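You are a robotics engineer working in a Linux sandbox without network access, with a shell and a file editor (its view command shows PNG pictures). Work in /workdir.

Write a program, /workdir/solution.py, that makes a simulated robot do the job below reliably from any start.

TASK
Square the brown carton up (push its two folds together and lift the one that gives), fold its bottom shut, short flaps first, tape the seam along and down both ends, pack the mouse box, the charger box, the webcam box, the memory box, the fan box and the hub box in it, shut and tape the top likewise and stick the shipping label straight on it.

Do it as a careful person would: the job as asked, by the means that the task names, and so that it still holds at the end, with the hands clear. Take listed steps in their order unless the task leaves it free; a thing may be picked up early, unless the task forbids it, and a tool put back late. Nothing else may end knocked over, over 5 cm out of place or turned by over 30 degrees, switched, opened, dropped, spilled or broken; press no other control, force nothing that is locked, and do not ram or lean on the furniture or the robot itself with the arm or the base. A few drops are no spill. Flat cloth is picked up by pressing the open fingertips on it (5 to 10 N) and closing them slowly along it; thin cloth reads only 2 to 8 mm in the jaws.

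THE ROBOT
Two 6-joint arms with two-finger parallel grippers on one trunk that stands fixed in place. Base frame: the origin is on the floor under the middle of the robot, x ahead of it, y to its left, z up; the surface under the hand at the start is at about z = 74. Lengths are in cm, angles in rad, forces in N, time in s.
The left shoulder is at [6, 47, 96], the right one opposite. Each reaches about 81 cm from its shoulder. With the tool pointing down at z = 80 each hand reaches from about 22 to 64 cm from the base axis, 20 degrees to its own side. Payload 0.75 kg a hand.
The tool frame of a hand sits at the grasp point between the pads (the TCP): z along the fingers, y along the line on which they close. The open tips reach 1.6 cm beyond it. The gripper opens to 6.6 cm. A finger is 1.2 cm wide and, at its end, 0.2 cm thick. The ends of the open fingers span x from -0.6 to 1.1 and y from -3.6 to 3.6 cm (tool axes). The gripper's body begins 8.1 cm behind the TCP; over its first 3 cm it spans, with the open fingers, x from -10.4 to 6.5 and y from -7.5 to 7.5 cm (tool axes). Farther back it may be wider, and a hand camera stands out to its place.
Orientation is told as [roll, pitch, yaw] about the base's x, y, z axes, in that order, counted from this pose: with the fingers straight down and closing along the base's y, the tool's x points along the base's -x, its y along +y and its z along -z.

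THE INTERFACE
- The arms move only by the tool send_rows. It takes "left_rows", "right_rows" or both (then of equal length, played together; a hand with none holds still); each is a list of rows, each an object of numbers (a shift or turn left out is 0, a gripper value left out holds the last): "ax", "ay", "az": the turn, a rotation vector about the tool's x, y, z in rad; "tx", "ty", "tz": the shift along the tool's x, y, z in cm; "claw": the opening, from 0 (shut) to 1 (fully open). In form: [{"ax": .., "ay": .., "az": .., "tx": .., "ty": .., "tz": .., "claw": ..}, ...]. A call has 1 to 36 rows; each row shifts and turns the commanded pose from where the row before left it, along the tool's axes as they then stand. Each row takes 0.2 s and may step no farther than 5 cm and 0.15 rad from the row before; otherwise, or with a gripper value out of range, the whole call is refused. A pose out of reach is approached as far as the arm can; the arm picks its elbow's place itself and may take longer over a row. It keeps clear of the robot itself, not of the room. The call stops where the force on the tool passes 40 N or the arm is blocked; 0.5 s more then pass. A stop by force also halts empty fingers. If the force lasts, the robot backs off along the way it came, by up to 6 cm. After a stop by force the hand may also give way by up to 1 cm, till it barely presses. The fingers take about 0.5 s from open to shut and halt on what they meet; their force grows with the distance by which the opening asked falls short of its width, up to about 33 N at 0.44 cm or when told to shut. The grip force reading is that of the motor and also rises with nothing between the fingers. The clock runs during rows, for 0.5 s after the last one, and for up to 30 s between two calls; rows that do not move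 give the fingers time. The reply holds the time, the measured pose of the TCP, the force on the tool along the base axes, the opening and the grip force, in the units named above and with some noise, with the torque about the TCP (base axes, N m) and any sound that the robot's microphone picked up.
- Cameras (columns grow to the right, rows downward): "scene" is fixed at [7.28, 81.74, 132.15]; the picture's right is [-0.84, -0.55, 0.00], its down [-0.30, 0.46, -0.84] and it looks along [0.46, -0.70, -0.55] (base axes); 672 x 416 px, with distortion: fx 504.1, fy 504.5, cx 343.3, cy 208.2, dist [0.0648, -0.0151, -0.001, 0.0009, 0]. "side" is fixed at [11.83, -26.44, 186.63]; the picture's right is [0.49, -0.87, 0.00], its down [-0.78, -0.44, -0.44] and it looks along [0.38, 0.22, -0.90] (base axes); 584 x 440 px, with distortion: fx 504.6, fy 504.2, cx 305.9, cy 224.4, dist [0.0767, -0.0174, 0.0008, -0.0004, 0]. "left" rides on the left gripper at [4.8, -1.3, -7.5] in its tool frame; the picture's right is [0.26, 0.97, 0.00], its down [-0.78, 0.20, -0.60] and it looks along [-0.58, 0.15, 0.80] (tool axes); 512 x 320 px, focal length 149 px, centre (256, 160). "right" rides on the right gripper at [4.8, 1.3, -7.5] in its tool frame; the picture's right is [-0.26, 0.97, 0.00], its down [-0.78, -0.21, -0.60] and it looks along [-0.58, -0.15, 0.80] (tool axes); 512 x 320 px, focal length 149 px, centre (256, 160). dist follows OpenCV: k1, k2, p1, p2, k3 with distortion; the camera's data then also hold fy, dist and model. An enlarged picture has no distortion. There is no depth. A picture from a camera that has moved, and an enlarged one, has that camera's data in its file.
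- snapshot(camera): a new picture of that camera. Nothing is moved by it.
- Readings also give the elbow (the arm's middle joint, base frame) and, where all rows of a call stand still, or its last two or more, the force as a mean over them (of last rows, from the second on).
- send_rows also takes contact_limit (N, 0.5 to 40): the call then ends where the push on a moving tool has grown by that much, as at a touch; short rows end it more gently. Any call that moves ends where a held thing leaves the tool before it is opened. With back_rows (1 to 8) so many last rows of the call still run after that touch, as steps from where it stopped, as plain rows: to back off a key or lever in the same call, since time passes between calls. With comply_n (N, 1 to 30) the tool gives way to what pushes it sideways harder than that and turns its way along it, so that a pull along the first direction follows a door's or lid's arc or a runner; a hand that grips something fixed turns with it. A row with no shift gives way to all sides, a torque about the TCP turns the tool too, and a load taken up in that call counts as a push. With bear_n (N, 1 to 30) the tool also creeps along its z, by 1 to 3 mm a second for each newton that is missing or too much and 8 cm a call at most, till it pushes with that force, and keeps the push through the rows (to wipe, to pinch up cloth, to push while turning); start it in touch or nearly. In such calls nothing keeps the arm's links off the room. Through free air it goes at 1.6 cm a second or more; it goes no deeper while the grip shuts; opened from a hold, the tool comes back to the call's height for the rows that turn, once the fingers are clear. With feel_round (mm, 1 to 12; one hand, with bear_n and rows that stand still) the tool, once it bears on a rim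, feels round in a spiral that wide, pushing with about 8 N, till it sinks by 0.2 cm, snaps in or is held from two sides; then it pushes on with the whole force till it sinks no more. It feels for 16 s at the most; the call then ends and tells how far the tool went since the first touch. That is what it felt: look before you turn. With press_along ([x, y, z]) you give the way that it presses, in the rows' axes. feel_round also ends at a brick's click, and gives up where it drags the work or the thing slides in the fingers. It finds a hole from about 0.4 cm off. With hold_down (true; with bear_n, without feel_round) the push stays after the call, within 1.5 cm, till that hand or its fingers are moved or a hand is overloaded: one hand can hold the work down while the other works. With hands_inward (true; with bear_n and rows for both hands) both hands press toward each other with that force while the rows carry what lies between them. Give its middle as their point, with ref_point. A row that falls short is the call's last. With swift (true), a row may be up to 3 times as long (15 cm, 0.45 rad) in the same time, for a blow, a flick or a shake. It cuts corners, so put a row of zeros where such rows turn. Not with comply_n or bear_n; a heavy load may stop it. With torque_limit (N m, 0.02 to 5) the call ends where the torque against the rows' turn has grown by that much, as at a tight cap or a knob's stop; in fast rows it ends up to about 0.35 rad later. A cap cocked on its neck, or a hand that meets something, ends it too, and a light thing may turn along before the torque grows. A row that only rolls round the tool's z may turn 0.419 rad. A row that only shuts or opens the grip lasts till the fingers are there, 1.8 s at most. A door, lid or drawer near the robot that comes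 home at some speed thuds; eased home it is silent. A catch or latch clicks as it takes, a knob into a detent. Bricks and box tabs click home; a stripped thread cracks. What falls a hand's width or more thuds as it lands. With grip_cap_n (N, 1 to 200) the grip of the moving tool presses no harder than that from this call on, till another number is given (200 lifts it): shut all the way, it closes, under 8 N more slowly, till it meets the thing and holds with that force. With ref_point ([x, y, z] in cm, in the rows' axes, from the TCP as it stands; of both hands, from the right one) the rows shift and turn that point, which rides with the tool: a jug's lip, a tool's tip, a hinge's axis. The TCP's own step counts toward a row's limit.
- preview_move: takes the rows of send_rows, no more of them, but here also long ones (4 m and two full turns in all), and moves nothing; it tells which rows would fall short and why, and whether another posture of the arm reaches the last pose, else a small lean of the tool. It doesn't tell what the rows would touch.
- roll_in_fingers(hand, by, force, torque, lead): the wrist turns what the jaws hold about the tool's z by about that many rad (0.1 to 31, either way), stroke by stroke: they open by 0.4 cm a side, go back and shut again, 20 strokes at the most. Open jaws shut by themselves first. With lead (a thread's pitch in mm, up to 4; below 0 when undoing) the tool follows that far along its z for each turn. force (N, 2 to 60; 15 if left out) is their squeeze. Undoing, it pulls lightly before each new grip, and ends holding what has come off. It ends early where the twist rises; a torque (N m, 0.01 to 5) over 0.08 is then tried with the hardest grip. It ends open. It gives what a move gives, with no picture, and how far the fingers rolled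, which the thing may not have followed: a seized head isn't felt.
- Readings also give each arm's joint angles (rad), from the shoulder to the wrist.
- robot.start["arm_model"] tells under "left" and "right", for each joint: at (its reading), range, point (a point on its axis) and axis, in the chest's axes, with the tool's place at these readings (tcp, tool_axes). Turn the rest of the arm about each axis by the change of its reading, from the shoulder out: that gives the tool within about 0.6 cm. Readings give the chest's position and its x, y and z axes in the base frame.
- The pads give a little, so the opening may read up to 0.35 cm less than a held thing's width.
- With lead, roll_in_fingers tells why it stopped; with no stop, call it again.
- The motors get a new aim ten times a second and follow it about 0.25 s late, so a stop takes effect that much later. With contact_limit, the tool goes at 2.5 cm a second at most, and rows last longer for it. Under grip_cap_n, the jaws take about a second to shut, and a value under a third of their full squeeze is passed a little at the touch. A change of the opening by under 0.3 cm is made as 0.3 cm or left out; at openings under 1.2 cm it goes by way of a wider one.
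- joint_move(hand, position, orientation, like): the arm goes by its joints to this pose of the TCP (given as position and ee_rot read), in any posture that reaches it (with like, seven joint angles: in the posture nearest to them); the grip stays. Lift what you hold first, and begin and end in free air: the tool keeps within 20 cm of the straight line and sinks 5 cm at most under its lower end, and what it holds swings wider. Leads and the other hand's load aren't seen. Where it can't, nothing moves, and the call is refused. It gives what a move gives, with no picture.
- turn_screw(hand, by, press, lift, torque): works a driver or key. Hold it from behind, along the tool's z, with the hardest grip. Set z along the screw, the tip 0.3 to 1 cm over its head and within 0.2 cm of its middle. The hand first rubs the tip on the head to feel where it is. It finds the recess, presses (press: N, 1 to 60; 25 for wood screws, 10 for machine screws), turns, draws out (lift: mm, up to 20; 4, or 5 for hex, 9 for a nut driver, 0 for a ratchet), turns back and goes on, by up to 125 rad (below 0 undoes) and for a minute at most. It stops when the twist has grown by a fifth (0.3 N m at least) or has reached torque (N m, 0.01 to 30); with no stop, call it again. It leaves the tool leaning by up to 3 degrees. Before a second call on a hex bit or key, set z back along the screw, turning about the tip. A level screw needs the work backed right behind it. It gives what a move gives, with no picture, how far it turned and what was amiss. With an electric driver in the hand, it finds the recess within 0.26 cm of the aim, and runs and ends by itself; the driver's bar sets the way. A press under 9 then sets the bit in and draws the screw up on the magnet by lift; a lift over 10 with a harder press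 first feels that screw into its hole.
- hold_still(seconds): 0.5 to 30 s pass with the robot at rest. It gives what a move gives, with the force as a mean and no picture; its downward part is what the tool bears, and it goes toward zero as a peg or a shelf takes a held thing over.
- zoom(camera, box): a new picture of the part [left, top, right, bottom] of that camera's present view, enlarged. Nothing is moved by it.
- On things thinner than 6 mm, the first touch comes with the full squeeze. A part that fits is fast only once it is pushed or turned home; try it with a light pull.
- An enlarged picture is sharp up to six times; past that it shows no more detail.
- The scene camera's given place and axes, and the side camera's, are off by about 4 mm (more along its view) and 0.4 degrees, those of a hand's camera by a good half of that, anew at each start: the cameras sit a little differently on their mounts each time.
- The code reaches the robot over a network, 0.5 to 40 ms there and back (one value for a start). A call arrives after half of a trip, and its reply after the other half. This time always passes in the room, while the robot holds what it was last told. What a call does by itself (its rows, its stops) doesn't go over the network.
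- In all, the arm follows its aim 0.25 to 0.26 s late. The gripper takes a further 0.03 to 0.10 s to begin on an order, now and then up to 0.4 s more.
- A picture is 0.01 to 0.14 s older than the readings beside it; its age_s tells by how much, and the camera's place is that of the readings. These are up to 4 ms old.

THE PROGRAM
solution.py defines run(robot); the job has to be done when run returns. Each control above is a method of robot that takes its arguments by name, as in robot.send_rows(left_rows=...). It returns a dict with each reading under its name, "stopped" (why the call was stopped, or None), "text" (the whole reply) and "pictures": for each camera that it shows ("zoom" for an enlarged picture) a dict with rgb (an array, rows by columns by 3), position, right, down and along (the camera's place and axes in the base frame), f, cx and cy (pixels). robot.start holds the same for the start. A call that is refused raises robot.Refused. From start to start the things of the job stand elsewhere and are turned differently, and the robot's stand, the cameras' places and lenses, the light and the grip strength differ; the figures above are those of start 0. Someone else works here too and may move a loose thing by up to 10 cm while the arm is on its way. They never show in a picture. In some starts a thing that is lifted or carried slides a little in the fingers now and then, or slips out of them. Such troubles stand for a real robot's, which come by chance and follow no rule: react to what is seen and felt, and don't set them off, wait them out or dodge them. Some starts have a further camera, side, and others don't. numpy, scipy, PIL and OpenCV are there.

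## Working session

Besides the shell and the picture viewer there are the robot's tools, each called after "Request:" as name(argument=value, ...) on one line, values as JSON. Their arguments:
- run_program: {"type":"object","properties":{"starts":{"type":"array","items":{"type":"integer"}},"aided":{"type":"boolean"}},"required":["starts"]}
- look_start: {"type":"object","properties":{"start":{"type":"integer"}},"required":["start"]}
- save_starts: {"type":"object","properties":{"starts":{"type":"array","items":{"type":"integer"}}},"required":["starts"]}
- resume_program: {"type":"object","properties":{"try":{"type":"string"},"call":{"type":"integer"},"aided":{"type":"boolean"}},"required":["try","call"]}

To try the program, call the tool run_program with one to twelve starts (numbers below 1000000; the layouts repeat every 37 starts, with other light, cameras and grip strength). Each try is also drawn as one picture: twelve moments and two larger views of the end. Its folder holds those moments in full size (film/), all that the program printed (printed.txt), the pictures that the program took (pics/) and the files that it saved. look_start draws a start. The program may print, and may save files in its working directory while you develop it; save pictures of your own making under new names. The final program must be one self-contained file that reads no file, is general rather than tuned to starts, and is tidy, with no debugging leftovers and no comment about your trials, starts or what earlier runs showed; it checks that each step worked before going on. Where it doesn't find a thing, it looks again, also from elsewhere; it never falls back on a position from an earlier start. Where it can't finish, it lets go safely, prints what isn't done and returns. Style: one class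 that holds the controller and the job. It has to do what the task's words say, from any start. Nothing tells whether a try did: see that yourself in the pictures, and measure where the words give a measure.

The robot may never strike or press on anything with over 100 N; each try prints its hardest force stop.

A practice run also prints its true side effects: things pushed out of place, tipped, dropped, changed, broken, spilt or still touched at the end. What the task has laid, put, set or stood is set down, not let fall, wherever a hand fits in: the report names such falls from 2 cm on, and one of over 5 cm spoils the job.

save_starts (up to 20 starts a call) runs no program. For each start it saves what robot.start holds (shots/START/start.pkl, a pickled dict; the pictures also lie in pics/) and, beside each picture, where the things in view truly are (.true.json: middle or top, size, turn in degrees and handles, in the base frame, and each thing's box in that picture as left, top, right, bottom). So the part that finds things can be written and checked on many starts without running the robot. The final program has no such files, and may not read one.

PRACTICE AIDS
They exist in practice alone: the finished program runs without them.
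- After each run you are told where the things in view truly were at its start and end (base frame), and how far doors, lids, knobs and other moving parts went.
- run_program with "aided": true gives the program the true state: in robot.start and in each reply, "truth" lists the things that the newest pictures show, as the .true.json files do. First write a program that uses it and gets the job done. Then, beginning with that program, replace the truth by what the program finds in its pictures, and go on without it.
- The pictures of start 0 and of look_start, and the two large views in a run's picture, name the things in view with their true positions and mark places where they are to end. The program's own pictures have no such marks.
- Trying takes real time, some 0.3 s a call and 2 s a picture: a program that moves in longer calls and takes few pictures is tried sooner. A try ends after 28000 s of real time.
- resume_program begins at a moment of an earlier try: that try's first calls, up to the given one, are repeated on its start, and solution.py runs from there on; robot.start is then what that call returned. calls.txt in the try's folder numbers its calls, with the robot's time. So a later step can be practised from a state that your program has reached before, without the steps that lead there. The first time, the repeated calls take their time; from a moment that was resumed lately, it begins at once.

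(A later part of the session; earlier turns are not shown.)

```bash
cd /workdir && cat p/c_see.py
```

```text
# ---------------------------------------------------------------- seeing

def view_of(camera, picture, joints, hidden):
    """A picture without distortion, with the solids that may hide things in it."""
    u, _, vt = np.linalg.svd(np.column_stack([picture['right'], picture['down'], picture['along']]))
    return SimpleNamespace(camera=camera, joints=joints, rgb=picture['rgb'], told=(vec(*picture['position']), u @ vt),
                           focal=picture['f'], middle=vec(picture['cx'], picture['cy']), hidden=hidden, pose=None,
                           size=vec(*picture['rgb'].shape[1::-1]), shades=np.log(picture['rgb'].astype('f4') + 30))


def camera_pose(view, error):
    """Where the camera truly stood, given the error of its arm or of its mount."""
    if view.joints is None:
        return view.told[0] + error[:3], turn(error[3:]) @ view.told[1]
    place, axes = compose(inverse(forward(view.camera, view.joints)[0]), view.told)
    return compose(forward(view.camera, view.joints, error)[0], (place + error[12:15], turn(error[15:]) @ axes))


def project(view, points):
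    local = (points - view.pose[0]) @ view.pose[1]
    return local[..., :2] / np.maximum(local[..., 2:], 1e-3) * view.focal + view.middle


def within(view, pixels):
    return ((pixels > 1) & (pixels < view.size - 2)).all(-1)


def in_sight(view, points, solids=NOTHING):
    return within(view, project(view, points)) & ~crossed(view.pose[0], points, np.vstack([view.hidden, solids]))


def sample(image, pixels, outside=0):
    flat = pixels.reshape(-1, pixels.shape[-2], 2).clip(-999, 9999).astype('f4')
    values = cv2.remap(image, flat, None, cv2.INTER_LINEAR, borderValue=outside)
    return values.reshape(pixels.shape[:-1] + image.shape[2:])


def shadow(view, solids):
    """The pixels that the solids cover."""
    mask = np.zeros(view.rgb.shape[:2], 'u1')
    for ends in corners(solids[distances(view.pose[0][None], solids)[:, 0] > .5]):
        points = np.linspace(*ends[BOX_EDGES.T], 12).reshape(-1, 3)
        points = points[(points - view.pose[0]) @ view.pose[1][:, 2] > 1]
        if len(points) > 2:
            cv2.fillConvexPoly(mask, cv2.convexHull(project(view, points).astype('i4')), 1)
    return mask > 0


def between(values, low, high, soft):
    return np.clip(np.minimum(values - low, high - values) / soft + .5, 0, 1)


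# Ranges of hue, saturation and brightness, in a picture that is balanced so that the table looks like WOOD.
WOOD = vec(.5, .41, .325)
ANY_HUE = -99, 299
COLOURS = {'hub': [(ANY_HUE, (-1, .5), (-1, .21)), (ANY_HUE, (-1, .17), (0, .45))],
           'white': [(ANY_HUE, (-1, .19), (.42, 9))],
           'fan': [((-30, 14), (.3, 2), (.2, 9))], 'memory': [((80, 175), (.16, 2), (.1, 9))],
           'webcam': [((40, 70), (.5, 2), (.3, 9))], 'mouse': [((190, 255), (.2, 2), (.15, 9))],
           'card': [((32, 62), (.22, .62), (.2, 9)), ((32, 100), (.12, .62), (.6, 9))],
           'gun': [((-30, 14), (.35, 2), (.2, 9)), ((10, 44), (.56, 2), (.2, 9))]}
COLOUR_OF = {'charger': 'white', 'feeder': 'white', 'label': 'white', 'lying': 'card', 'tube': 'card', 'crate': 'card'}


def table_colours(view, solids):
    """The colours of the wooden table where the view shows it."""
    points = grid(vec(50, -4, TABLE), 17, 52, 1.5).reshape(-1, 3)
    return sample(view.rgb, project(view, points)[None])[0][in_sight(view, points, solids)]


def wood_in(view, solids, usual):
    """The colour of the wood in this view; the usual one if it shows little of the table."""
    return np.median(np.vstack([table_colours(view, solids)] + [usual] * 20), 0)


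def balanced(view):
    """The picture's hue, saturation and brightness."""
    smooth = cv2.GaussianBlur(view.rgb.astype('f4'), (0, 0), 1.2)
    hsv = cv2.cvtColor(smooth * (WOOD / view.wood).astype('f4'), cv2.COLOR_RGB2HSV)
    return wrap(hsv[..., 0] - 90, 360) + 90, hsv[..., 1], hsv[..., 2]


def likeness(channels, colour):
    return np.max([np.prod([between(c, *r, soft) for c, r, soft in zip(channels, ranges, (4, .1, .1))], 0)
                   for ranges in COLOURS[colour]], 0).astype('f4')


def evidence(view, item, others):
    """For each pixel: from -1 to 1, whether it has the thing's colour, and whether it is in sight."""
    channels, sight = balanced(view), ~shadow(view, view.hidden)
    eye, points = view.pose[0], lattice(solids_of(item), 4)
    like = likeness(channels, COLOUR_OF.get(item.kind, item.kind)) * sight
    if item.kind in BOXES:
        sticker = np.ones((int(2.6 * view.focal / norm(item.pose[0] - eye)) + 1,) * 2, 'u1')
        enclosed = cv2.morphologyEx(like, cv2.MORPH_CLOSE, sticker)
        like = np.maximum(like, np.minimum(likeness(channels, 'white'), enclosed))
    in_line, in_front = (crossings(eye, points, others, reach).any(1) for reach in (9, 1 - 1 / norm(points - eye)))
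    covered = shadow(view, others[in_front | ~in_line])
    return np.dstack([np.where(covered, -.5, 2 * like - 1) * sight, sight]).astype('f4')


def grid(middle, half_x, half_y, step):
    x, y = (np.arange(-(half // step), half // step + 1) * step for half in (half_x, half_y))
    return middle + np.dstack(np.meshgrid(x, y)) @ np.eye(3)[:2]


def spots(item, views, images, half_x, half_y):
    """The places round the thing's own where there is a patch of its colour and size."""
    painted = placed(shape(item.kind, item.angles)[2], item.pose)
    ends = corners(painted).reshape(-1, 3)
    middle, size = ends.mean(0), np.sqrt(np.ptp(ends[:, :2], axis=0).prod()) / 2.5
    points = grid(middle, half_x + size, half_y + size, 1.)
    samples = [sample(image, project(view, points)) for view, image in zip(views, images)]
    colour, sight = np.sum(samples, 0).transpose(2, 0, 1)
    colour = (colour - .3) / (sight + .3)
    patch = cv2.morphologyEx(colour, cv2.MORPH_TOPHAT, np.ones((int(2.2 * size) * 2 + 1,) * 2, 'u1'))
    patch = cv2.GaussianBlur(patch, (0, 0), size * .7)
    peaks = np.flatnonzero((patch == cv2.dilate(patch, np.ones((7, 7), 'u1'))) & (patch > .2 * patch.max()))
    return item.pose[0] - middle + points.reshape(-1, 3)[peaks[np.argsort(-patch.flat[peaks])[:16]]]


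def search(item, views, images, radius, turns):
    """The thing, shifted and turned on the level to where its outline best fits its colour."""
    _, edges, painted = shape(item.kind, item.angles)
    edges = edges[::max(1, len(edges) // 120)]
    shifts = grid(0 * UP, radius, radius, max(.5, radius / 8)).reshape(-1, 3)
    score, seen = np.zeros((2, len(turns), len(shifts)))
    for view, image in zip(views, images):
        for i, angle in enumerate(turns):
            pose = item.pose[0], turn(UP * angle) @ item.pose[1]
            ends = edges @ pose[1].T + pose[0]
            aside = max(.55, radius / 8) * unit(np.cross(ends[:, 1] - ends[:, 0], ends[:, 0] - view.pose[0]))
            points = np.vstack([ends.mean(1) + aside, ends.mean(1) - aside])
            inside = crossed(view.pose[0], points, placed(painted, pose), 9)
            rim = np.tile(inside[:len(ends)] != inside[len(ends):], 2)
            if rim.any():
                values = sample(image, project(view, points[rim] + shifts[:, None]))
                score[i] += values[..., 0] @ (2. * inside[rim] - 1) / rim.sum()
                seen[i] += values[..., 1].mean(1)
    score /= seen + .3
    i, j = np.unravel_index(score.argmax(), score.shape)
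    return thing(item.kind, item.pose[0] + shifts[j], 0, item.angles, turn(UP * turns[i]) @ item.pose[1]), score[i, j]


def world_edges(item):
    return shape(item.kind, item.angles)[1] @ item.pose[1].T + item.pose[0]


def edge_marks(view, ends, solids, reach):
    """Across each edge that is in sight: where, in cm from it, the picture has edges, and how clear they are."""
    eye = view.pose[0]
    probes = np.linspace(ends[:, 0], ends[:, 1], 7, axis=1)[:, 1:-1]
    pixels = project(view, probes)
    scale = view.focal / np.maximum((ends.mean(1) - eye) @ view.pose[1][:, 2], 1)
    along = (pixels[:, -1] - pixels[:, 0])
    index = np.flatnonzero(within(view, pixels).all(1) & (norm(along) > np.maximum(2.5, .3 * scale)))
    points = probes[index, ::2].reshape(-1, 3)
    covered = crossed(eye, points, grown(solids, -np.minimum(.04, solids[:, 1] / 2)), 1 - .1 / norm(points - eye))
    index = index[~(covered | crossed(eye, points, view.hidden)).reshape(-1, 3).any(1)]
    if not len(index):
        return None
    normal, scale = unit(along[index]) @ [[0, 1], [-1, 0]], scale[index]
    step = np.maximum(reach / 14, .6 / scale)
    offsets = np.arange(-16, 17) * step[:, None]
    grid = pixels[index, :, None] + (normal * scale[:, None])[:, None, None] * offsets[:, None, :, None]
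    profile = sample(view.shades, grid.clip(0, view.size - 1)).mean(1)
    contrast = norm(profile[:, 2:] - profile[:, :-2])
    before, peak, after = contrast[:, :-2], contrast[:, 1:-1], contrast[:, 2:]
    fine = .5 * (after - before) / np.maximum(2 * peak - before - after, 1e-6)
    clear = ((peak > before) & (peak >= after)) * peak ** 2 / (peak ** 2 + .07 ** 2)
    return SimpleNamespace(view=view, index=index, pixels=project(view, ends[index].mean(1)),
                           normal=normal / scale[:, None],
                           offsets=offsets[:, 2:-2] + fine.clip(-.5, .5) * step[:, None], clear=clear,
                           noise=np.hypot(.07, .5 / scale))


def edge_shifts(marks, ends):
    return np.concatenate([((project(m.view, ends[m.index].mean(1)) - m.pixels) * m.normal).sum(1) for m in marks])


def fit(item, views, others, freedom, reaches=(1., .5)):
    """The thing, moved within its freedom till its edges lie on those of the pictures.

    Its quality is the share of the edges in sight that were found.
    """
    free = np.flatnonzero(freedom)
    basis = np.diag(freedom)[free]
    moved, best = np.zeros(len(free)), item
    for reach in reaches:
        ends, solids = world_edges(best), np.vstack([solids_of(best), others])
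        marks = [m for m in (edge_marks(view, ends, solids, reach) for view in views) if m]
        if not marks:
            return SimpleNamespace(**{**vars(item), 'quality': 0., 'marks': []})
        slopes = np.column_stack([edge_shifts(marks, world_edges(nudged(item, moved @ basis + 1e-3 * b))) / 1e-3
                                  for b in basis])
        offsets, clear, noise = (np.concatenate([getattr(m, key) for m in marks])
                                 for key in ('offsets', 'clear', 'noise'))
        step = np.zeros(len(free))
        for width in np.r_[np.geomspace(reach / 2.5, .04, 8), .04, .04]:
            spread = np.hypot(width, noise)
            chance = clear * np.exp(-.5 * ((offsets - (slopes @ step)[:, None]) / spread[:, None]) ** 2)
            total = chance.sum(1)
            target, weight = (chance * offsets).sum(1) / (total + 1e-9), total / (total + .15) / spread ** 2
            normal = slopes.T @ (slopes * weight[:, None]) + np.eye(len(free))
            step = np.linalg.solve(normal, slopes.T @ (weight * target) - moved)
        moved += step
        best = nudged(item, moved @ basis)
    best.quality = np.sum(np.minimum(total / .6, 1) / noise) / max(np.sum(1 / noise), 70)
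    best.marks = marks, target, weight
    return best


ON_TABLE = vec(2, 2, 0, 0, 0, .3)
ALL_ROUND = np.radians(np.arange(-180, 180, 12))
HALF_ROUND = np.radians(np.arange(-90, 90, 12))


def polished(match, views, others, freedom):
    """The best of the fits that begin a little off this one."""
    sizes = np.r_[[.8] * 3, [.09] * 3, [.2] * len(match.angles)]
    hops = [hop * times for hop in np.diag(sizes)[freedom > .05 * sizes]
            for times in ((1, -1, 2, -2) if hop[6:].any() else (1, -1))]
    for _ in range(3):
        if match.quality > .94:
            break
        other = max((fit(nudged(match, hop), views, others, freedom) for hop in hops), key=lambda other: other.quality)
        if other.quality < match.quality + .02:
            break
        match = other
    return match


def best_match(item, views, others, freedom, half=None):
    """The thing as the pictures show it, near its own place or, with a half size, in a field round that."""
    images = [evidence(view, item, others) for view in views]
    radius, little = 2.5 if item.kind in BOXES else 4, np.radians(np.arange(-16, 17, 4))

    def rated(match):
        match.colour = search(match, views, images, 0, [0])[1]
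        match.rating = match.quality + match.colour / 2
        return match.rating + .06 * (half is None and norm(match.pose[0] - item.pose[0]) < .7)

    def guesses():
        if half is None:
            yield from (item, search(item, views, images, radius, little)[0])
        for place in () if half is None else spots(item, views, images, *half):
            near = [i for i, view in enumerate(views) if within(view, project(view, place))] or [0]
            some = [views[i] for i in near], [images[i] for i in near]
            guess = thing(item.kind, place, 0, item.angles, item.pose[1])
            guess = search(guess, *some, 2 * radius, ALL_ROUND if item.kind == 'gun' else HALF_ROUND)[0]
            yield search(guess, *some, radius, little)[0]

    matches = []
    for count, guess in enumerate(guesses(), 1):
        matches = sorted(matches + [fit(guess, views, others, freedom)], key=rated)[-1:]
        if count >= 3 and matches[0].rating > 1.1:
            break
    return max(matches + [polished(match, views, others, freedom) for match in matches], key=rated, default=None)


# ---------------------------------------------------------------- calibration

CALIBRATION_POSTURES = np.array([PARK, (-.18, .11, 2.12, 1.65, 1.09, 1.41), (1.04, .9, .57, -.32, 2.02, .35),
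                                 (.92, -.7, 2.8, -1.78, .63, -.44), (1.11, .8, .62, -.9, 1.55, -2.23),
                                 (.08, .31, 1.61, .48, 1.46, -1.15), (1.38, .47, 1.72, 1.66, -1.16, 1.22)])
ARM_SPREAD = np.r_[np.radians([1, 1, 1, 4, 3, 4]), .5, .5, .2, np.radians([.4] * 3), [.2] * 3, np.radians([.23] * 3)]
MOUNT_SPREAD = np.r_[[.4] * 3, np.radians([.4] * 3)]
SLOPE = mix(UP, AHEAD, np.radians(30))
FEATURE_PLANES = ((vec(70, 35, TABLE) + 36 * SLOPE, -SLOPE, (70, 38), 9), (vec(75, 60, 76), -AHEAD, (120, 55), 7))


def features(view, corner, down, size, scale):
    """Features of the picture as it falls on a plane: their places on it, rays, descriptors and sizes."""
    plane = np.array([-ACROSS, down]) / scale
    pixels = project(view, corner + np.dstack(np.meshgrid(*(np.arange(n * scale) for n in size))) @ plane)
    image = sample(cv2.cvtColor(view.rgb, cv2.COLOR_RGB2GRAY), pixels)
    sift = cv2.SIFT_create(1500, contrastThreshold=.02, enable_precise_upscale=True)
    mask = cv2.erode(within(view, pixels).astype('u1'), np.ones((9, 9), 'u1'))
    points = list({point.pt: point for point in sift.detect(image, mask)}.values())
    if len(points) < 6:
        return None
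    for point in points:
        point.angle = 0
    points, descriptors = sift.compute(image, points)
    places = corner + np.array([point.pt for point in points]) @ plane
    return (places, unit((places - view.pose[0]) @ view.pose[1]),
            np.sqrt(descriptors / descriptors.sum(1, keepdims=True)), np.log([point.size for point in points]))


def matched_rays(views):
    """Rays of two views that meet the same feature: rows of both views' numbers and both rays."""
    rows = []
    for plane in FEATURE_PLANES:
        found = [(i, f) for i, f in enumerate(features(view, *plane) for view in views) if f]
        for (i, a), (j, b) in itertools.combinations(found, 2):
            cost = 2 - 2 * a[2] @ b[2].T
            cost[(norm(a[0][:, None] - b[0]) > 10) | (np.abs(a[3][:, None] - b[3]) > .5)] = 9
            partner, two = cost.argmin(1), np.partition(cost, 1, axis=1)[:, :2]
            good = (cost.argmin(0)[partner] == np.arange(len(cost))) & (two[:, 0] < .6 * np.minimum(two[:, 1], .5))
            if good.sum() >= 6:
                rows.append(np.c_[np.tile([i, j], (good.sum(), 1)), a[1][good], b[1][partner[good]]])
    return np.vstack(rows) if rows else np.zeros((0, 8))


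def ray_misses(views, rays):
    """The angle by which the rays of each pair pass each other."""
    eyes, axes = (np.array(part) for part in zip(*(view.pose for view in views)))
    i, j = rays[:, :2].astype(int).T
    first, second = np.einsum('nij,nj->ni', axes[i], rays[:, 2:5]), np.einsum('nij,nj->ni', axes[j], rays[:, 5:])
    a, b = np.cross(eyes[j] - eyes[i], first), np.cross(eyes[j] - eyes[i], second)
    return (a * second).sum(1) / (np.hypot(norm(a), norm(b)) + 1e-3)


def adjust(views, errors, rays, widths, fitted=()):
    """The errors of arms and mounts that make the rays meet and the edges of things on the table fit."""
    spread = {c: ARM_SPREAD if c in HANDS else MOUNT_SPREAD for c in errors}
    bounds = np.cumsum([len(s) for s in spread.values()])
    state = np.concatenate([errors[c] / spread[c] for c in errors] + [np.zeros(3 * len(fitted))])
    edge_weight = [item.marks[2] / 2 for item in fitted]

    def misses(state):
        *parts, moves = np.split(state, bounds)
        errors.update({c: part * spread[c] for c, part in zip(errors, parts)})
        for view in views:
            view.pose = camera_pose(view, errors[view.camera])
        out = [ray_misses(views, rays)]
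        for item, (x, y, yaw) in zip(fitted, moves.reshape(-1, 3)):
            ends = world_edges(nudged(item, np.r_[x, y, 0, 0, 0, yaw / 5, 0 * item.angles]))
            out.append(edge_shifts(item.marks[0], ends) - item.marks[1])
        return np.concatenate(out)

    for width in widths:
        miss = misses(state)
        slopes = np.column_stack([(misses(state + 1e-4 * e) - miss) / 1e-4 for e in np.eye(len(state))])
        step = 0 * state
        for _ in range(5):
            rest = (miss + slopes @ step)[:len(rays)]
            weight = np.concatenate([1 / (1 + (rest / width) ** 2) ** 2 / (2 * width) ** 2] + edge_weight)
            step = -np.linalg.solve(slopes.T @ (slopes * weight[:, None]) + np.eye(len(state)),
                                    slopes.T @ (weight * miss) + state)
        state = state + step
    return (np.abs(misses(state)[:len(rays)]) < .004).sum()
```

```bash
cd /workdir && cat p/d_poses.py p/b_things.py; cat tail.py; cat px; cat x/rear2.py x/rear3.py x/piv.py
```

```text
# ---------------------------------------------------------------- where the hands go
# These poses are in the axes of the thing that is worked on. A side is 1 for the left hand and -1
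# for the right one. The angles of walls, flaps and the tape gun are in degrees here.

def at_fold(side, along, height, lean):
    """Open fingers at a fold of the flat carton, leaning away from it."""
    return fingertips(vec(along, 0, height), mix(-UP, side * AHEAD, lean), -side * AHEAD)


def under_wall(angle, radius=13., push=0.):
    """Open fingers behind the wall that rises from the flat carton."""
    along, _, height = radius * mix(AHEAD, UP, np.radians(angle))
    return at_fold(-1, HALF_LENGTH - push + along, CARD + height, min(1.1, .55 + .35 * np.radians(angle)))


def pinning(height, back=0.):
    """Shut fingers that hold the lying carton down by its lowest flap."""
    way = mix(ACROSS, AHEAD, .4)
    return fingertips(vec(-2, -12.1, height) - back * way, mix(-UP, way, .87), -UP)


def pinching(side, back=0.):
    """Fingers round the upper flap of the tube's left wall."""
    axes = axes_from(mix(-UP, side * AHEAD, .6), -side * AHEAD)
    return vec(-4 * side, 8.15 + .22 * back, 11.4) - back * axes[:, 2], axes


def beside_flap(hinge, out, angle, radius, proud):
    """A point off the outer face of a flap that has turned inward by the angle."""
    return hinge + radius * mix(UP, -out, np.radians(angle)) + proud * mix(out, UP, np.radians(angle))


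def at_short_corner(side, angle, radius=5., across=5.8):
    """Shut fingers behind a short flap, near the wall that the other hand holds."""
    out = -side * AHEAD
    point = beside_flap(vec(-10.9 * side, across, SHORT_HINGE), out, angle, radius, .45)
    return fingertips(point, .35 * ACROSS - UP - (.45 if angle < 126 else .2) * out, -ACROSS)


def at_short_middle(side, angle):
    """Shut fingers behind the middle of a short flap: the far one for the left hand."""
    point = beside_flap(vec(10.9 * side, -.5 * side, SHORT_HINGE), side * AHEAD, angle, 5.5, .5)
    return fingertips(point, mix(-UP, -side * ACROSS, .45), -side * ACROSS)


def leaning(side, point, lean=1.):
    """Shut fingers that lean out to their own side, flat face down."""
    return fingertips(point, mix(-UP, -side * ACROSS, lean), -AHEAD)


def behind_long_flap(side, angle, radius, down=0.):
    return leaning(side, beside_flap(vec(-2, 7.85 * side, LONG_HINGE - down), side * ACROSS, angle, radius, .33))


def folding_long_flap(side, angle):
    """Both hands need the same long lever, or the carton slides off; at the end the right one makes way."""
    radii, downs = ((6.4, 6), (0, .75)) if side > 0 else ((6.7, 4.55), (0, 1.8))
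    radius, down = np.interp(angle, (45, 90), radii), np.interp(angle, (45, 90), downs)
    return behind_long_flap(side, angle, radius, down)


def inside_long_flap(side, angle):
    point = beside_flap(vec(0, 7.85 * side, LONG_HINGE), side * ACROSS, angle, 6, -.35)
    return leaning(side, point, .3 - .12 * np.radians(angle))


def at_long_edge(side, angle):
    """A finger's face against the free edge of a long flap that is spread outward."""
    lean = np.interp(angle, (-90, -60, -30), (.8, .58, .4))
    edge = beside_flap(vec(-2, 8.15 * side, LONG_HINGE), side * ACROSS, angle, FLAP, 0)
    return leaning(side, edge + 3 * mix(-UP, -side * ACROSS, lean - .26), lean)


def clamping(side, point, roll, gap):
    """Open fingertips square on a long wall, beside the point."""
    axes = turn(ACROSS * (roll + .15)) @ axes_from(-side * ACROSS, -UP)
    return point + side * (HALF_WIDTH + CARD + gap + TIP) * ACROSS, axes


def shoving(gap):
    """Open fingertips low on the left wall."""
    return fingertips(vec(0, 8.6 + gap, -.6), -ACROSS - .36 * UP, -UP)


AT_HANDLE = vec(-4.8, -1.7, 0), DOWNWARD


def rolling(along, height, tilt, skew=0.):
    """The tape gun, hanging with its roller over the seam; the skew sets in as it tilts back."""
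    axes = turn(UP * skew * max(0, tilt - 10) / 50) @ axes_from(-ACROSS, mix(-UP, AHEAD, np.radians(tilt)))
    return vec(along, 0, LID + height) - axes @ ROLLER, axes


def reared(pull, pitch, swing):
    """The tape gun in the axes of its place: raised on its tip, pulled along, and swung round its roll."""
    tip, raised = ROLLER + vec(.65, 0, -2.9), turn(pitch * ACROSS)
    axes = turn(-swing * UP) @ raised
    return tip + pull + raised @ (ROLL - tip) - axes @ ROLL, axes


# The way of the label's near end: off the feeder, and down on the carton round the place of its far edge.
LABEL_EDGE = vec(5.7, -4.05, LID)
PEELING = [vec(along - 4.3, 0, rise)
           for along, rise in ((-4, 7), (-3, 0), (0, 0), (0, 1.1), (.7, 3), (2.5, 7), (4, 13))]
LAYING = [LABEL_EDGE + radius * mix(-AHEAD, UP, np.radians(angle))
          for angle, radius in ((65, 15), (55, 12), (47, 9.8), (35, 9.8), (22, 9.7), (11.5, 9.5))]


def at_label(point, swing):
    """Fingers above and below the near end of a label."""
    axes = axes_from(mix(AHEAD, -UP, .6), -ACROSS) @ turn(ACROSS * swing)
    return point - TIP * axes[:, 2], axes


def gripping(size, flip, lift, shift, tilt=0., roll=0., skew=0.):
    """Fingers round a box, and their opening; None if they do not fit it so."""
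    across = size[(flip + 1) % 2]
    need = across / np.cos(skew) + 1.3 * abs(np.tan(skew)) + 1.6 * abs(np.tan(roll))
    axes = turn(UP * (flip * SQUARE + skew)) @ turn(AHEAD * roll) @ turn(ACROSS * tilt) @ DOWNWARD
    opening = min(FULL_OPENING, need + 1.8)
    height = max(lift, .35 + .6 * abs(axes[2, 0]) + opening / 2 * abs(axes[2, 1]), size[2] - 2.2)
    if need > 6.15 or height + across / 2 * abs(axes[2, 1]) > size[2] - .6:
        return None
    tip = (height - size[2] / 2) * UP - shift * mix(AHEAD, ACROSS, flip * SQUARE)
    return (tip - TIP * axes[:, 2], axes), opening


def awkwardness(lean):
    return np.abs(lean) @ (1, 3, 2)


LEANS = sorted(np.radians(list(itertools.product((0, -12, 12, -24, 24, -35, 35, -45, 45, -52, 52), (0, -8, 8, -15, 15),
                                                 (0, -12, 12, -24, 24)))), key=awkwardness)

# How each box is packed, in this order: where the middle of its bottom comes to lie, the way of its
# long side, the way that it leans in the hand and by how many degrees, and where it is held (height
# and shift). The low boxes lie at the ends, under the short flaps.
PACKING = {name: SimpleNamespace(place=vec(*place), way=way, out=out, lean=np.radians(lean),
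                                 lift=lift, shift=shift, aside=aside)
           for name, place, way, out, lean, lift, shift, aside in (
               ('hub', (6.2, 3.3, 0), ACROSS, AHEAD, 25, 1.1, -2.2, 0),
               ('fan', (7.15, -4, 0), ACROSS, AHEAD, 25, 1.1, 1.3, 0),
               ('memory', (-6.5, -1.5, 0), ACROSS, -AHEAD, 25, .8, 0, 0),
               ('webcam', (0, 5.5, 0), -AHEAD, ACROSS, 15, 3.2, 1.8, -1.2),
               ('mouse', (0, -3.05, -.2), ACROSS, AHEAD, 0, 1.6, 0, 1.4),
               ('charger', (0, -2.5, 3.6), ACROSS, AHEAD, 0, 1.2, 0, 0))}
FLOOR = -4.4


def packed(name):
    """The pose in the carton at which a box is let go: on its inner edge, if it leans."""
    plan, size = PACKING[name], BOXES[name]
    lean = turn(np.cross(plan.out, UP) * plan.lean)
    edge = plan.place + FLOOR * UP - size[1] / 2 * plan.out
    return edge + lean @ (size[1] * plan.out + size[2] * UP) / 2, lean @ turn(UP * heading(plan.way))

# ---------------------------------------------------------------- the things
# A thing has a kind, a pose and, if it is the carton, the angles of its shear and of its upper
# flaps (far, near, left, right: 0 is upright, a quarter turn is shut).

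BOXES = {'hub': vec(7.4, 3.6, 2.4), 'fan': vec(5.5, 5.5, 2.4), 'memory': vec(8, 4.2, 2),
         'webcam': vec(7, 5, 4.6), 'mouse': vec(9.6, 5.6, 3.8), 'charger': vec(9, 4.8, 3.4)}
HALF_LENGTH, HALF_WIDTH, CARD, FLAP = 11., 8., .3, 8.1
SHORT_HINGE, LONG_HINGE, LID = 4.7, 5.1, 5.35
SQUARE = np.pi / 2
LABEL = vec(11.4, 7.6, .02)
ROLL, ROLLER = vec(3.6, .85, 0), vec(14.15, -5.05, 0)
REST_HEIGHT = {'lying': 0., 'tube': 13.1, 'crate': 5.2, 'gun': 2.9, 'feeder': 7.5}


def thing(kind, place, yaw=0., angles=(), axes=None):
    return SimpleNamespace(kind=kind, pose=(vec(*place), turn(UP * yaw) if axes is None else axes), angles=vec(*angles))


def carton_solids(angles, lower):
    """Walls and flaps round the carton's middle: x along the long walls, z along the tube."""
    across = mix(ACROSS, AHEAD, angles[0])
    walls = ((HALF_LENGTH * AHEAD, across, HALF_WIDTH, SHORT_HINGE),
             (-HALF_LENGTH * AHEAD, -across, HALF_WIDTH, SHORT_HINGE),
             (HALF_WIDTH * across, -AHEAD, HALF_LENGTH, LONG_HINGE),
             (-HALF_WIDTH * across, AHEAD, HALF_LENGTH, LONG_HINGE))
    solids = []
    for (middle, along, half, hinge), upper in zip(walls, angles[1:]):
        out = np.cross(along, UP)
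        solids.append(block((0, -half, -hinge), (CARD, half, hinge), (middle, axes_from(UP, out))))
        for up, angle in ((UP, upper), (-UP, lower)):
            pose = middle + CARD / 2 * out + hinge * up, axes_from(mix(up, -out, angle), mix(out, up, angle))
            solids.append(block((-CARD / 2, .2 - half, 0), (CARD / 2, half - .2, FLAP), pose))
    return np.array(solids)


def lying_middle(shear):
    """The pose of the tube in the axes of the wall that it lies on."""
    return HALF_WIDTH * mix(UP, AHEAD, shear) + (CARD + .05) * UP, turn(AHEAD * SQUARE)


def drum(middle, radius, half):
    return [block((-.96 * radius, -.27 * radius, -half), (.96 * radius, .27 * radius, half), (middle, turn(UP * angle)))
            for angle in np.arange(6) * np.pi / 6]


def shape(kind, angles):
    """A thing's solids and edges in its own axes, and those of the solids that have its colour."""
    if kind == 'gun':
        handle = np.array([block((-15.3, -2.65, -1.55), (-2.6, -.75, 1.55))])
        painted = np.vstack([handle, drum(ROLL, 5.4, 2.4)])
        rings = (ROLL + 2.4 * UP, 5.4), (ROLL - 2.4 * UP, 5.4), (ROLL + 2.45 * UP, 3.8), (ROLLER + 2.7 * UP, 1.1, 8)
        edges = np.vstack([box_edges(handle)] + [ring_edges(*ring) for ring in rings])
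        return np.vstack([painted, drum(ROLLER, 1.2, 2.7)[::2]]), edges, painted
    if kind == 'feeder':
        solids = np.array([block(-LABEL / 2, LABEL / 2), block((-2.4, -5.95, -7.5), (8.4, 5.95, -.2))])
        return solids, box_edges(solids), solids[:1]
    if kind == 'label':
        solids = np.array([block(-LABEL / 2, LABEL / 2)])
    elif kind in BOXES:
        solids = np.array([block(-BOXES[kind] / 2, BOXES[kind] / 2)])
    else:
        solids = carton_solids(angles, SQUARE if kind == 'crate' else 0)
    if kind == 'lying':
        solids = placed(solids, lying_middle(angles[0]))
    return solids, box_edges(solids, 2.5 if len(solids) == 1 else 4), solids


def solids_of(item):
    return placed(shape(item.kind, item.angles)[0], item.pose)


def nudged(item, by):
    """The thing shifted and turned along its own axes, with its angles changed."""
    place, axes = compose(item.pose, (by[:3], turn(by[3:6])))
    return thing(item.kind, place, angles=item.angles + by[6:], axes=axes)




# ======================= DEV TAIL
import pickle, sys, time, traceback, re, os
np.set_printoptions(precision=2, suppress=True, linewidth=190)
LOG = open('log.txt', 'w', buffering=1)
JL = open('joints.txt', 'w', buffering=1)
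def log(*a): print(*a, file=LOG)
def caller():
    f = sys._getframe(2); out = []
    while f and len(out) < 3:
        n = f.f_code.co_name
        if n not in ('move', 'play', 'find', 'spot', 'move_gun', 'wrapped', 'run', 'work', '<lambda>', 'call', 'attempt'): out.append('%s:%d' % (n, f.f_lineno))
        if n == 'wrapped': break
        f = f.f_back
    return ' '.join(out)
class Proxy:
    def __init__(s, r): s.r = r; s.n = 0; s.start = r.start; s.Refused = r.Refused; s.T = {}; s.t = 0; s.fresh = {}
    def __getattr__(s, k):
        def call(**kw):
            try: out = getattr(s.r, k)(**kw)
            except s.Refused as e: log('  REFUSED', k, str(e)[:200]); raise
            s.n += 1; s.t = out.get('t', s.t)
            for t in out.get('truth') or []: s.T[t['name']] = t; s.fresh[t['name']] = s.n
            for l in out['text'].split('\n'):
                if 'heard' in l or 'out of reach' in l: log('   ', s.n, l[:160])
            if out.get('stopped'): log('  STOPPED', s.n, out['stopped'])
            return out
        return call
def truth_of(P, name, item):
    T = P.robot.T; ok = lambda n: n in T and P.robot.fresh[n] > P.robot.n - 6
    def d(c, yaw, per):
        return 'err %s %.1f' % (item.pose[0] - c, np.degrees(wrap(heading(item.pose[1][:, 0]) - np.radians(yaw), per)))
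    if name in BOXES and ok(name + ' box'):
        t = T[name + ' box']; return d(t['centre'], t['yaw'], SQUARE) + ' tilt %s' % t.get('tilt')
    if name == 'gun' and ok('red tape gun'): t = T['red tape gun']; return d(t['centre'], t['yaw'], 2 * np.pi) + ' tilt %s' % t.get('tilt')
    if name in ('feeder', 'label') and ok('shipping label'): t = T['shipping label']; return d(t['centre'], t['yaw'], SQUARE)
    if name == 'carton':
        s = ''
        if ok('brown carton'):
            t = T['brown carton']; s = 'T %s %s' % (t['centre'], t['yaw'])
            if item.kind == 'lying': s = d(t['centre'], t['yaw'], SQUARE)
            else:
                c = [compose(item.pose, (k * HALF_WIDTH * mix(ACROSS, AHEAD, item.angles[0]) + k * .15 * ACROSS, np.eye(3)))[0] for k in (1, -1)]
                c = min(c, key=lambda c: norm(c - t['centre'])); s = 'err %s %.1f' % (c - t['centre'], np.degrees(wrap(heading(item.pose[1][:, 0]) - np.radians(t['yaw']), SQUARE)))
        return s + ' ' + ' '.join('%s%s=%.0f' % (n.split()[2][0] + n.split()[2][1], n.split()[3][0], t['now']) for n, t in sorted(T.items()) if 'now' in t and 'carton' in n and ok(n))
    return ''
def overlay(views, items, name):
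    ims = []
    for v in views[:8]:
        im = v.rgb[..., ::-1].copy()
        for it in items:
            e = world_edges(it); m = edge_marks(v, e, solids_of(it), .5)
            for a, b in project(v, e[m.index]) if m else (): cv2.line(im, tuple((a * 16).astype(int).tolist()), tuple(((a + .6 * (b - a)) * 16).astype(int).tolist()), (255, 0, 255), 1, cv2.LINE_AA, 4)
        ims.append(cv2.resize(im, (int(330 * im.shape[1] / im.shape[0]), 330), interpolation=cv2.INTER_AREA))
    if ims: cv2.imwrite(name + '.jpg', np.hstack(ims))
def show(item): return '%s %s yaw %.1f%s' % (item.kind, item.pose[0], np.degrees(heading(item.pose[1][:, 0])), ' %s' % np.degrees(item.angles).round() if len(item.angles) else '')
def keep(views):
    return [SimpleNamespace(**{**vars(v), 'shades': None, 'rgb': cv2.imencode('.jpg', v.rgb, [1, 97])[1]}) for v in views]
def bare(it): return thing(it.kind, it.pose[0], 0, it.angles, it.pose[1])
def dump(s, f): pickle.dump(({**{k: v for k, v in vars(s).items() if k not in ('robot', 'last')}, 'things': {n: bare(t) for n, t in s.things.items()}}, s.robot.n), open(f, 'wb'))
class Dev(Packer):
    def spot(s, name, item, views, *a, **k):
        global best_match
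        real, got = best_match, []
        def spy(*a, **k): got.append(real(*a, **k)); return got[-1]
        best_match = spy
        try: m = super().spot(name, item, views, *a, **k)
        finally: best_match = real
        g = m or got[-1]; tag = 'f%04d_%s' % (s.robot.n, name)
        if g:
            log('  ', s.robot.n, 'spot' if m else 'MISS', name, show(g), 'q%.2f c%.2f' % (g.quality, getattr(g, 'colour', 0)), 'moved %.1f' % norm(g.pose[0] - item.pose[0]), '|', truth_of(s, name, g), '|', caller())
            if len(views) < 9: overlay(views, [g], tag)
        else: log('  ', s.robot.n, 'NOTHING', name)
        if (len(views) < 9 or not m) and OPT.get('keep'): pickle.dump((name, bare(item), keep(views), a, s.solids(name), s.robot.T), open(tag + '.pkl', 'wb'))
        return m
    def look(s, *a, **k):
        s.last = super().look(*a, **k); return s.last
    def gauge(s, hand, *a, **k):
        name = s.arm[hand].held; before = s.arm[hand].grasp; it = s.things[name]; old = thing(it.kind, it.pose[0], 0, it.angles, it.pose[1])
        out = super().gauge(hand, *a, **k); g = s.arm[hand].grasp; tag = 'f%04d_held' % s.robot.n
        log('  ', s.robot.n, 'gauge', name, 'slid', before[1].T @ (g[0] - before[0]), np.degrees(turn_of(before[1].T @ g[1])).round(1), 'w %.2f' % s.width(hand), '|', truth_of(s, name, s.things[name]), '|', caller())
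        overlay(s.last, [s.things[name]], tag)
        if OPT.get('keep'): pickle.dump((name, old, keep(s.last), a, s.solids(name), s.robot.T), open(tag + '.pkl', 'wb'))
        return out
    def check_tape(s):
        views = []; look = s.look
        s.look = lambda *a, **k: (views.append(look(*a, **k)), views[-1])[1]
        def tracer(frame, ev, arg):
            if frame.f_code.co_name != 'check_tape': return None
            if ev == 'return' and 'excess' in frame.f_locals: log('   tape', frame.f_locals['excess'])
            return tracer
        sys.settrace(tracer)
        try: super().check_tape()
        finally:
            sys.settrace(None); del s.look
            if len(views) > 1: overlay(sum(views, []), [], 'f%04d_tape' % s.robot.n)
    def play(s, paths, *a, **k):
        try: return super().play(paths, *a, **k)
        finally:
            for h in paths: a = s.arm[h]; JL.write(' '.join([str(s.robot.n), h, sys._getframe(1).f_code.co_name, str(a.load)] + ['%.5f' % x for x in np.r_[a.wish, s.joints(h), a.way, a.bias]]) + '\n')
            if OPT.get('v', 1): log('    .', s.robot.n, 't%.0f' % s.robot.t, ' '.join('%s %s lag%s F%s w%.2f%s' % (h[0], s.at(h)[0].round(1), s.lag(h).round(1), np.round(s.reading[h + '_force']), s.width(h), ' T%.2f h%.1f' % (s.reading[h + '_torque'][1], s.roller_height()) if s.arm[h].held == 'gun' else '') for h in paths), caller())
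            if OPT.get('film') and s.robot.n >= OPT['film'] and sys._getframe(1).f_code.co_name != 'settle':
                n = s.robot.n; overlay(Packer.look(s, np.mean([s.at(h)[0] for h in paths], 0), OPT.get('rad', 12)), [], 'f%04d_film' % n); s.robot.n = n
            if s.robot.n >= OPT.get('stop', 1e9): raise SystemExit
    def recover(s):
        if OPT.get('tries') == 0: raise SystemExit
        s.last = None
        log('RECOVER', s.robot.n)
        try: return super().recover()
        except Exception as e:
            dump(s, 'e%d.pkl' % s.robot.n); log('ERROR rec', s.robot.n, repr(e), ['%s:%d' % (x.name, x.lineno) for x in traceback.extract_tb(e.__traceback__)[1:] if x.name not in ('play', 'spot')]); raise
    def steps(s):
        def wrap_step(i, title, step):
            def wrapped():
                s.last = None
                if i not in s.saved: dump(s, 's%d.pkl' % i)
                s.saved.append(i)
                log('STEP', i, title, 'wood_end %s y0 %.0f' % (s.wood_end, s.flat_place[0][1]) if i == 1 else '', 'call', s.robot.n, 't %.0f' % s.robot.t, 'real %.0f' % (time.time() - T0))
                try: return step()
                except Exception as e:
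                    dump(s, 'e%d.pkl' % s.robot.n); log('ERROR', i, s.robot.n, repr(e), ['%s:%d' % (x.name, x.lineno) for x in traceback.extract_tb(e.__traceback__)[1:] if x.name not in ('play', 'spot')]); raise
            return title, wrapped
        return [wrap_step(i, *st) for i, st in enumerate(super().steps())][OPT.get('from', 0):OPT.get('to', 99)]
T0 = time.time()
def run(robot):
    P = Proxy(robot)
    if 'state' in OPT:
        p = Dev.__new__(Dev); d, P.n = pickle.load(open(OPT['state'], 'rb')); p.gun_home = None; vars(p).update(d); p.robot = P; p.resumed = True
    else:
        if OPT.get('noside'): P.start = {**P.start, 'pictures': {k: v for k, v in P.start['pictures'].items() if k != 'side'}}
        p = Dev(P)
    p.saved = []
    try:
        if 'pre' in OPT: exec(open('/workdir/x/%s.py' % OPT['pre']).read(), {**globals(), 's': p})
        p.work()
    except SystemExit: log('stopped as asked')
    except Exception as e: log('ABORT', traceback.format_exc()[-900:] if not isinstance(e, RuntimeError) else e)
    log('END call', P.n, 't %.0f' % P.t, 'real %.0f' % (time.time() - T0))
#!/bin/bash
cd /workdir; f=$1; shift; PYTHONPATH=$PYTHONPATH:/workdir python3 x/$f.py "$@"
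import pickle,sys,glob
exec(''.join(open(f).read() for f in sorted(glob.glob('/workdir/p/[a-z]_*.py'))))
np.set_printoptions(precision=1,suppress=True,linewidth=200)
LAY=pickle.load(open('st/layouts.pkl','rb'))
pts=lattice(shape('gun',())[0],1.2)
def rate(p,way):
    tools=[compose(w,AT_HANDLE) for w in way]
    if p.posture(RIGHT,tools) is None: return None
    lv=max(norm((np.array([t[0]-WRIST_TO_TOOL*t[1][:,2],t[0]])-SHOULDER[RIGHT])[:,:2])@(1.53,.85) for t in tools)
    F=filled(way)[2:]
    return [min(gap_between(pl+np.vstack([pts,hand_points(AT_HANDLE,2)])@ax.T,S) for pl,ax in F) for S in (solids_of(p.things['feeder']),solids_of(p.things['carton']),PLATFORM)]+[lv]
for n in [int(a) for a in sys.argv[1:]] or range(37):
    p=Packer.__new__(Packer); p.error={h:NO_ERROR for h in HANDS}; p.things={k:LAY[n][k] for k in ('gun','feeder')}
    g0=p.things['gun'].pose[0].copy(); p.lay_out_work()
    p.things['carton']=thing('tube',at_height(p.tape_place,87.1),0,np.r_[0,[SQUARE]*4])
    way=p.rearing_way(p.gun_home); r=rate(p,way)
    if r is None or min(r[:3])<1.2 or r[3]>127: print(n,'gun',g0[:2],'shift %.1f'%norm(g0-p.gun_home[0]),'tape y %.1f'%p.tape_place[1],'feeder',p.things['feeder'].pose[0][:2],'end',(way[5][0]+way[5][1]@ROLLER)[:2],np.array(r))
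import pickle,sys,glob
src=open('x/rear2.py').read().split('for n in [int')[0]; exec(src)
for n in (9,30):
    p=Packer.__new__(Packer); p.error={h:NO_ERROR for h in HANDS}; p.things={k:LAY[n][k] for k in ('gun','feeder')}
    p.lay_out_work(); home=p.gun_home
    p.things['carton']=thing('tube',at_height(p.tape_place,87.1),0,np.r_[0,[SQUARE]*4])
    hanging = compose((p.tape_place + vec(0, -20, 93), np.eye(3)), rolling(9, 0, 10))
    res=[]
    for length,aside,s0 in itertools.product((6,10,14,18,22,26,30),(0,.6),(0,-.15,-.3)):
        pull=-length*AHEAD; way,swing=[home],s0
        for share, rise in (.2, 0), (.4, 0), (.6, 0), (.8, 0), (1, 0), (1, 4), (1, 9):
            for swing in np.arange(swing, 2, .1):
                pose = compose(home, reared(share * pull + rise * UP+aside*ACROSS, 1.1 * share + .015 * rise, swing))
                if backward(RIGHT, compose(pose, AT_HANDLE), NO_ERROR, margin=.1) is not None: break
            way.append(pose)
        r=rate(p,way+[hanging])
        if r: res.append((min(r[:3])-.3*max(0,r[3]-125),length,aside,s0,round(swing,2),np.array(r)))
    for r in sorted(res,key=lambda r:-r[0])[:6]: print(n,'%.1f'%r[0],*r[1:])
import pickle,glob,sys
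from solution import *
np.set_printoptions(precision=2,suppress=True,linewidth=200)
def load(f):
    name,item,views,a,others,T=pickle.load(open(f,'rb'))
    for v in views:
        v.rgb=cv2.imdecode(v.rgb,1); v.shades=np.log(v.rgb.astype('f4')+30)
    return name,item,views,a,others,T
for f in sorted(sum((glob.glob('runs/%s/f*_held.pkl'%g) for g in sys.argv[2:]),[])):
    name,item,views,a,others,T=load(f)
    if name!='gun': continue
    if sys.argv[1]=='noside': views=[v for v in views if v.camera!='side']
    out=[]
    for piv in (0,.17,-.17,.34,-.34,.5,-.5):
        P=AT_HANDLE[0]; R=turn(ACROSS*piv); pose=compose(item.pose,(P-R@P,R))
        m=fit(thing('gun',pose[0],axes=pose[1]),views,others,a[0],(2.,1.,.5))
        out.append((m.quality,np.degrees(np.arccos(m.pose[1][2,2])),search(m,views,[evidence(v,m,others) for v in views],0,[0])[1]))
    t=T['red tape gun']['tilt']; b=max(out)
    print(f[9:-9],'T',t,'|',' '.join('%.2f/%.0f'%o[:2] for o in out),'| c0 %.2f cb %.2f'%(out[0][2],b[2]),'BAD' if abs(b[1]-t)>3 else '')
```

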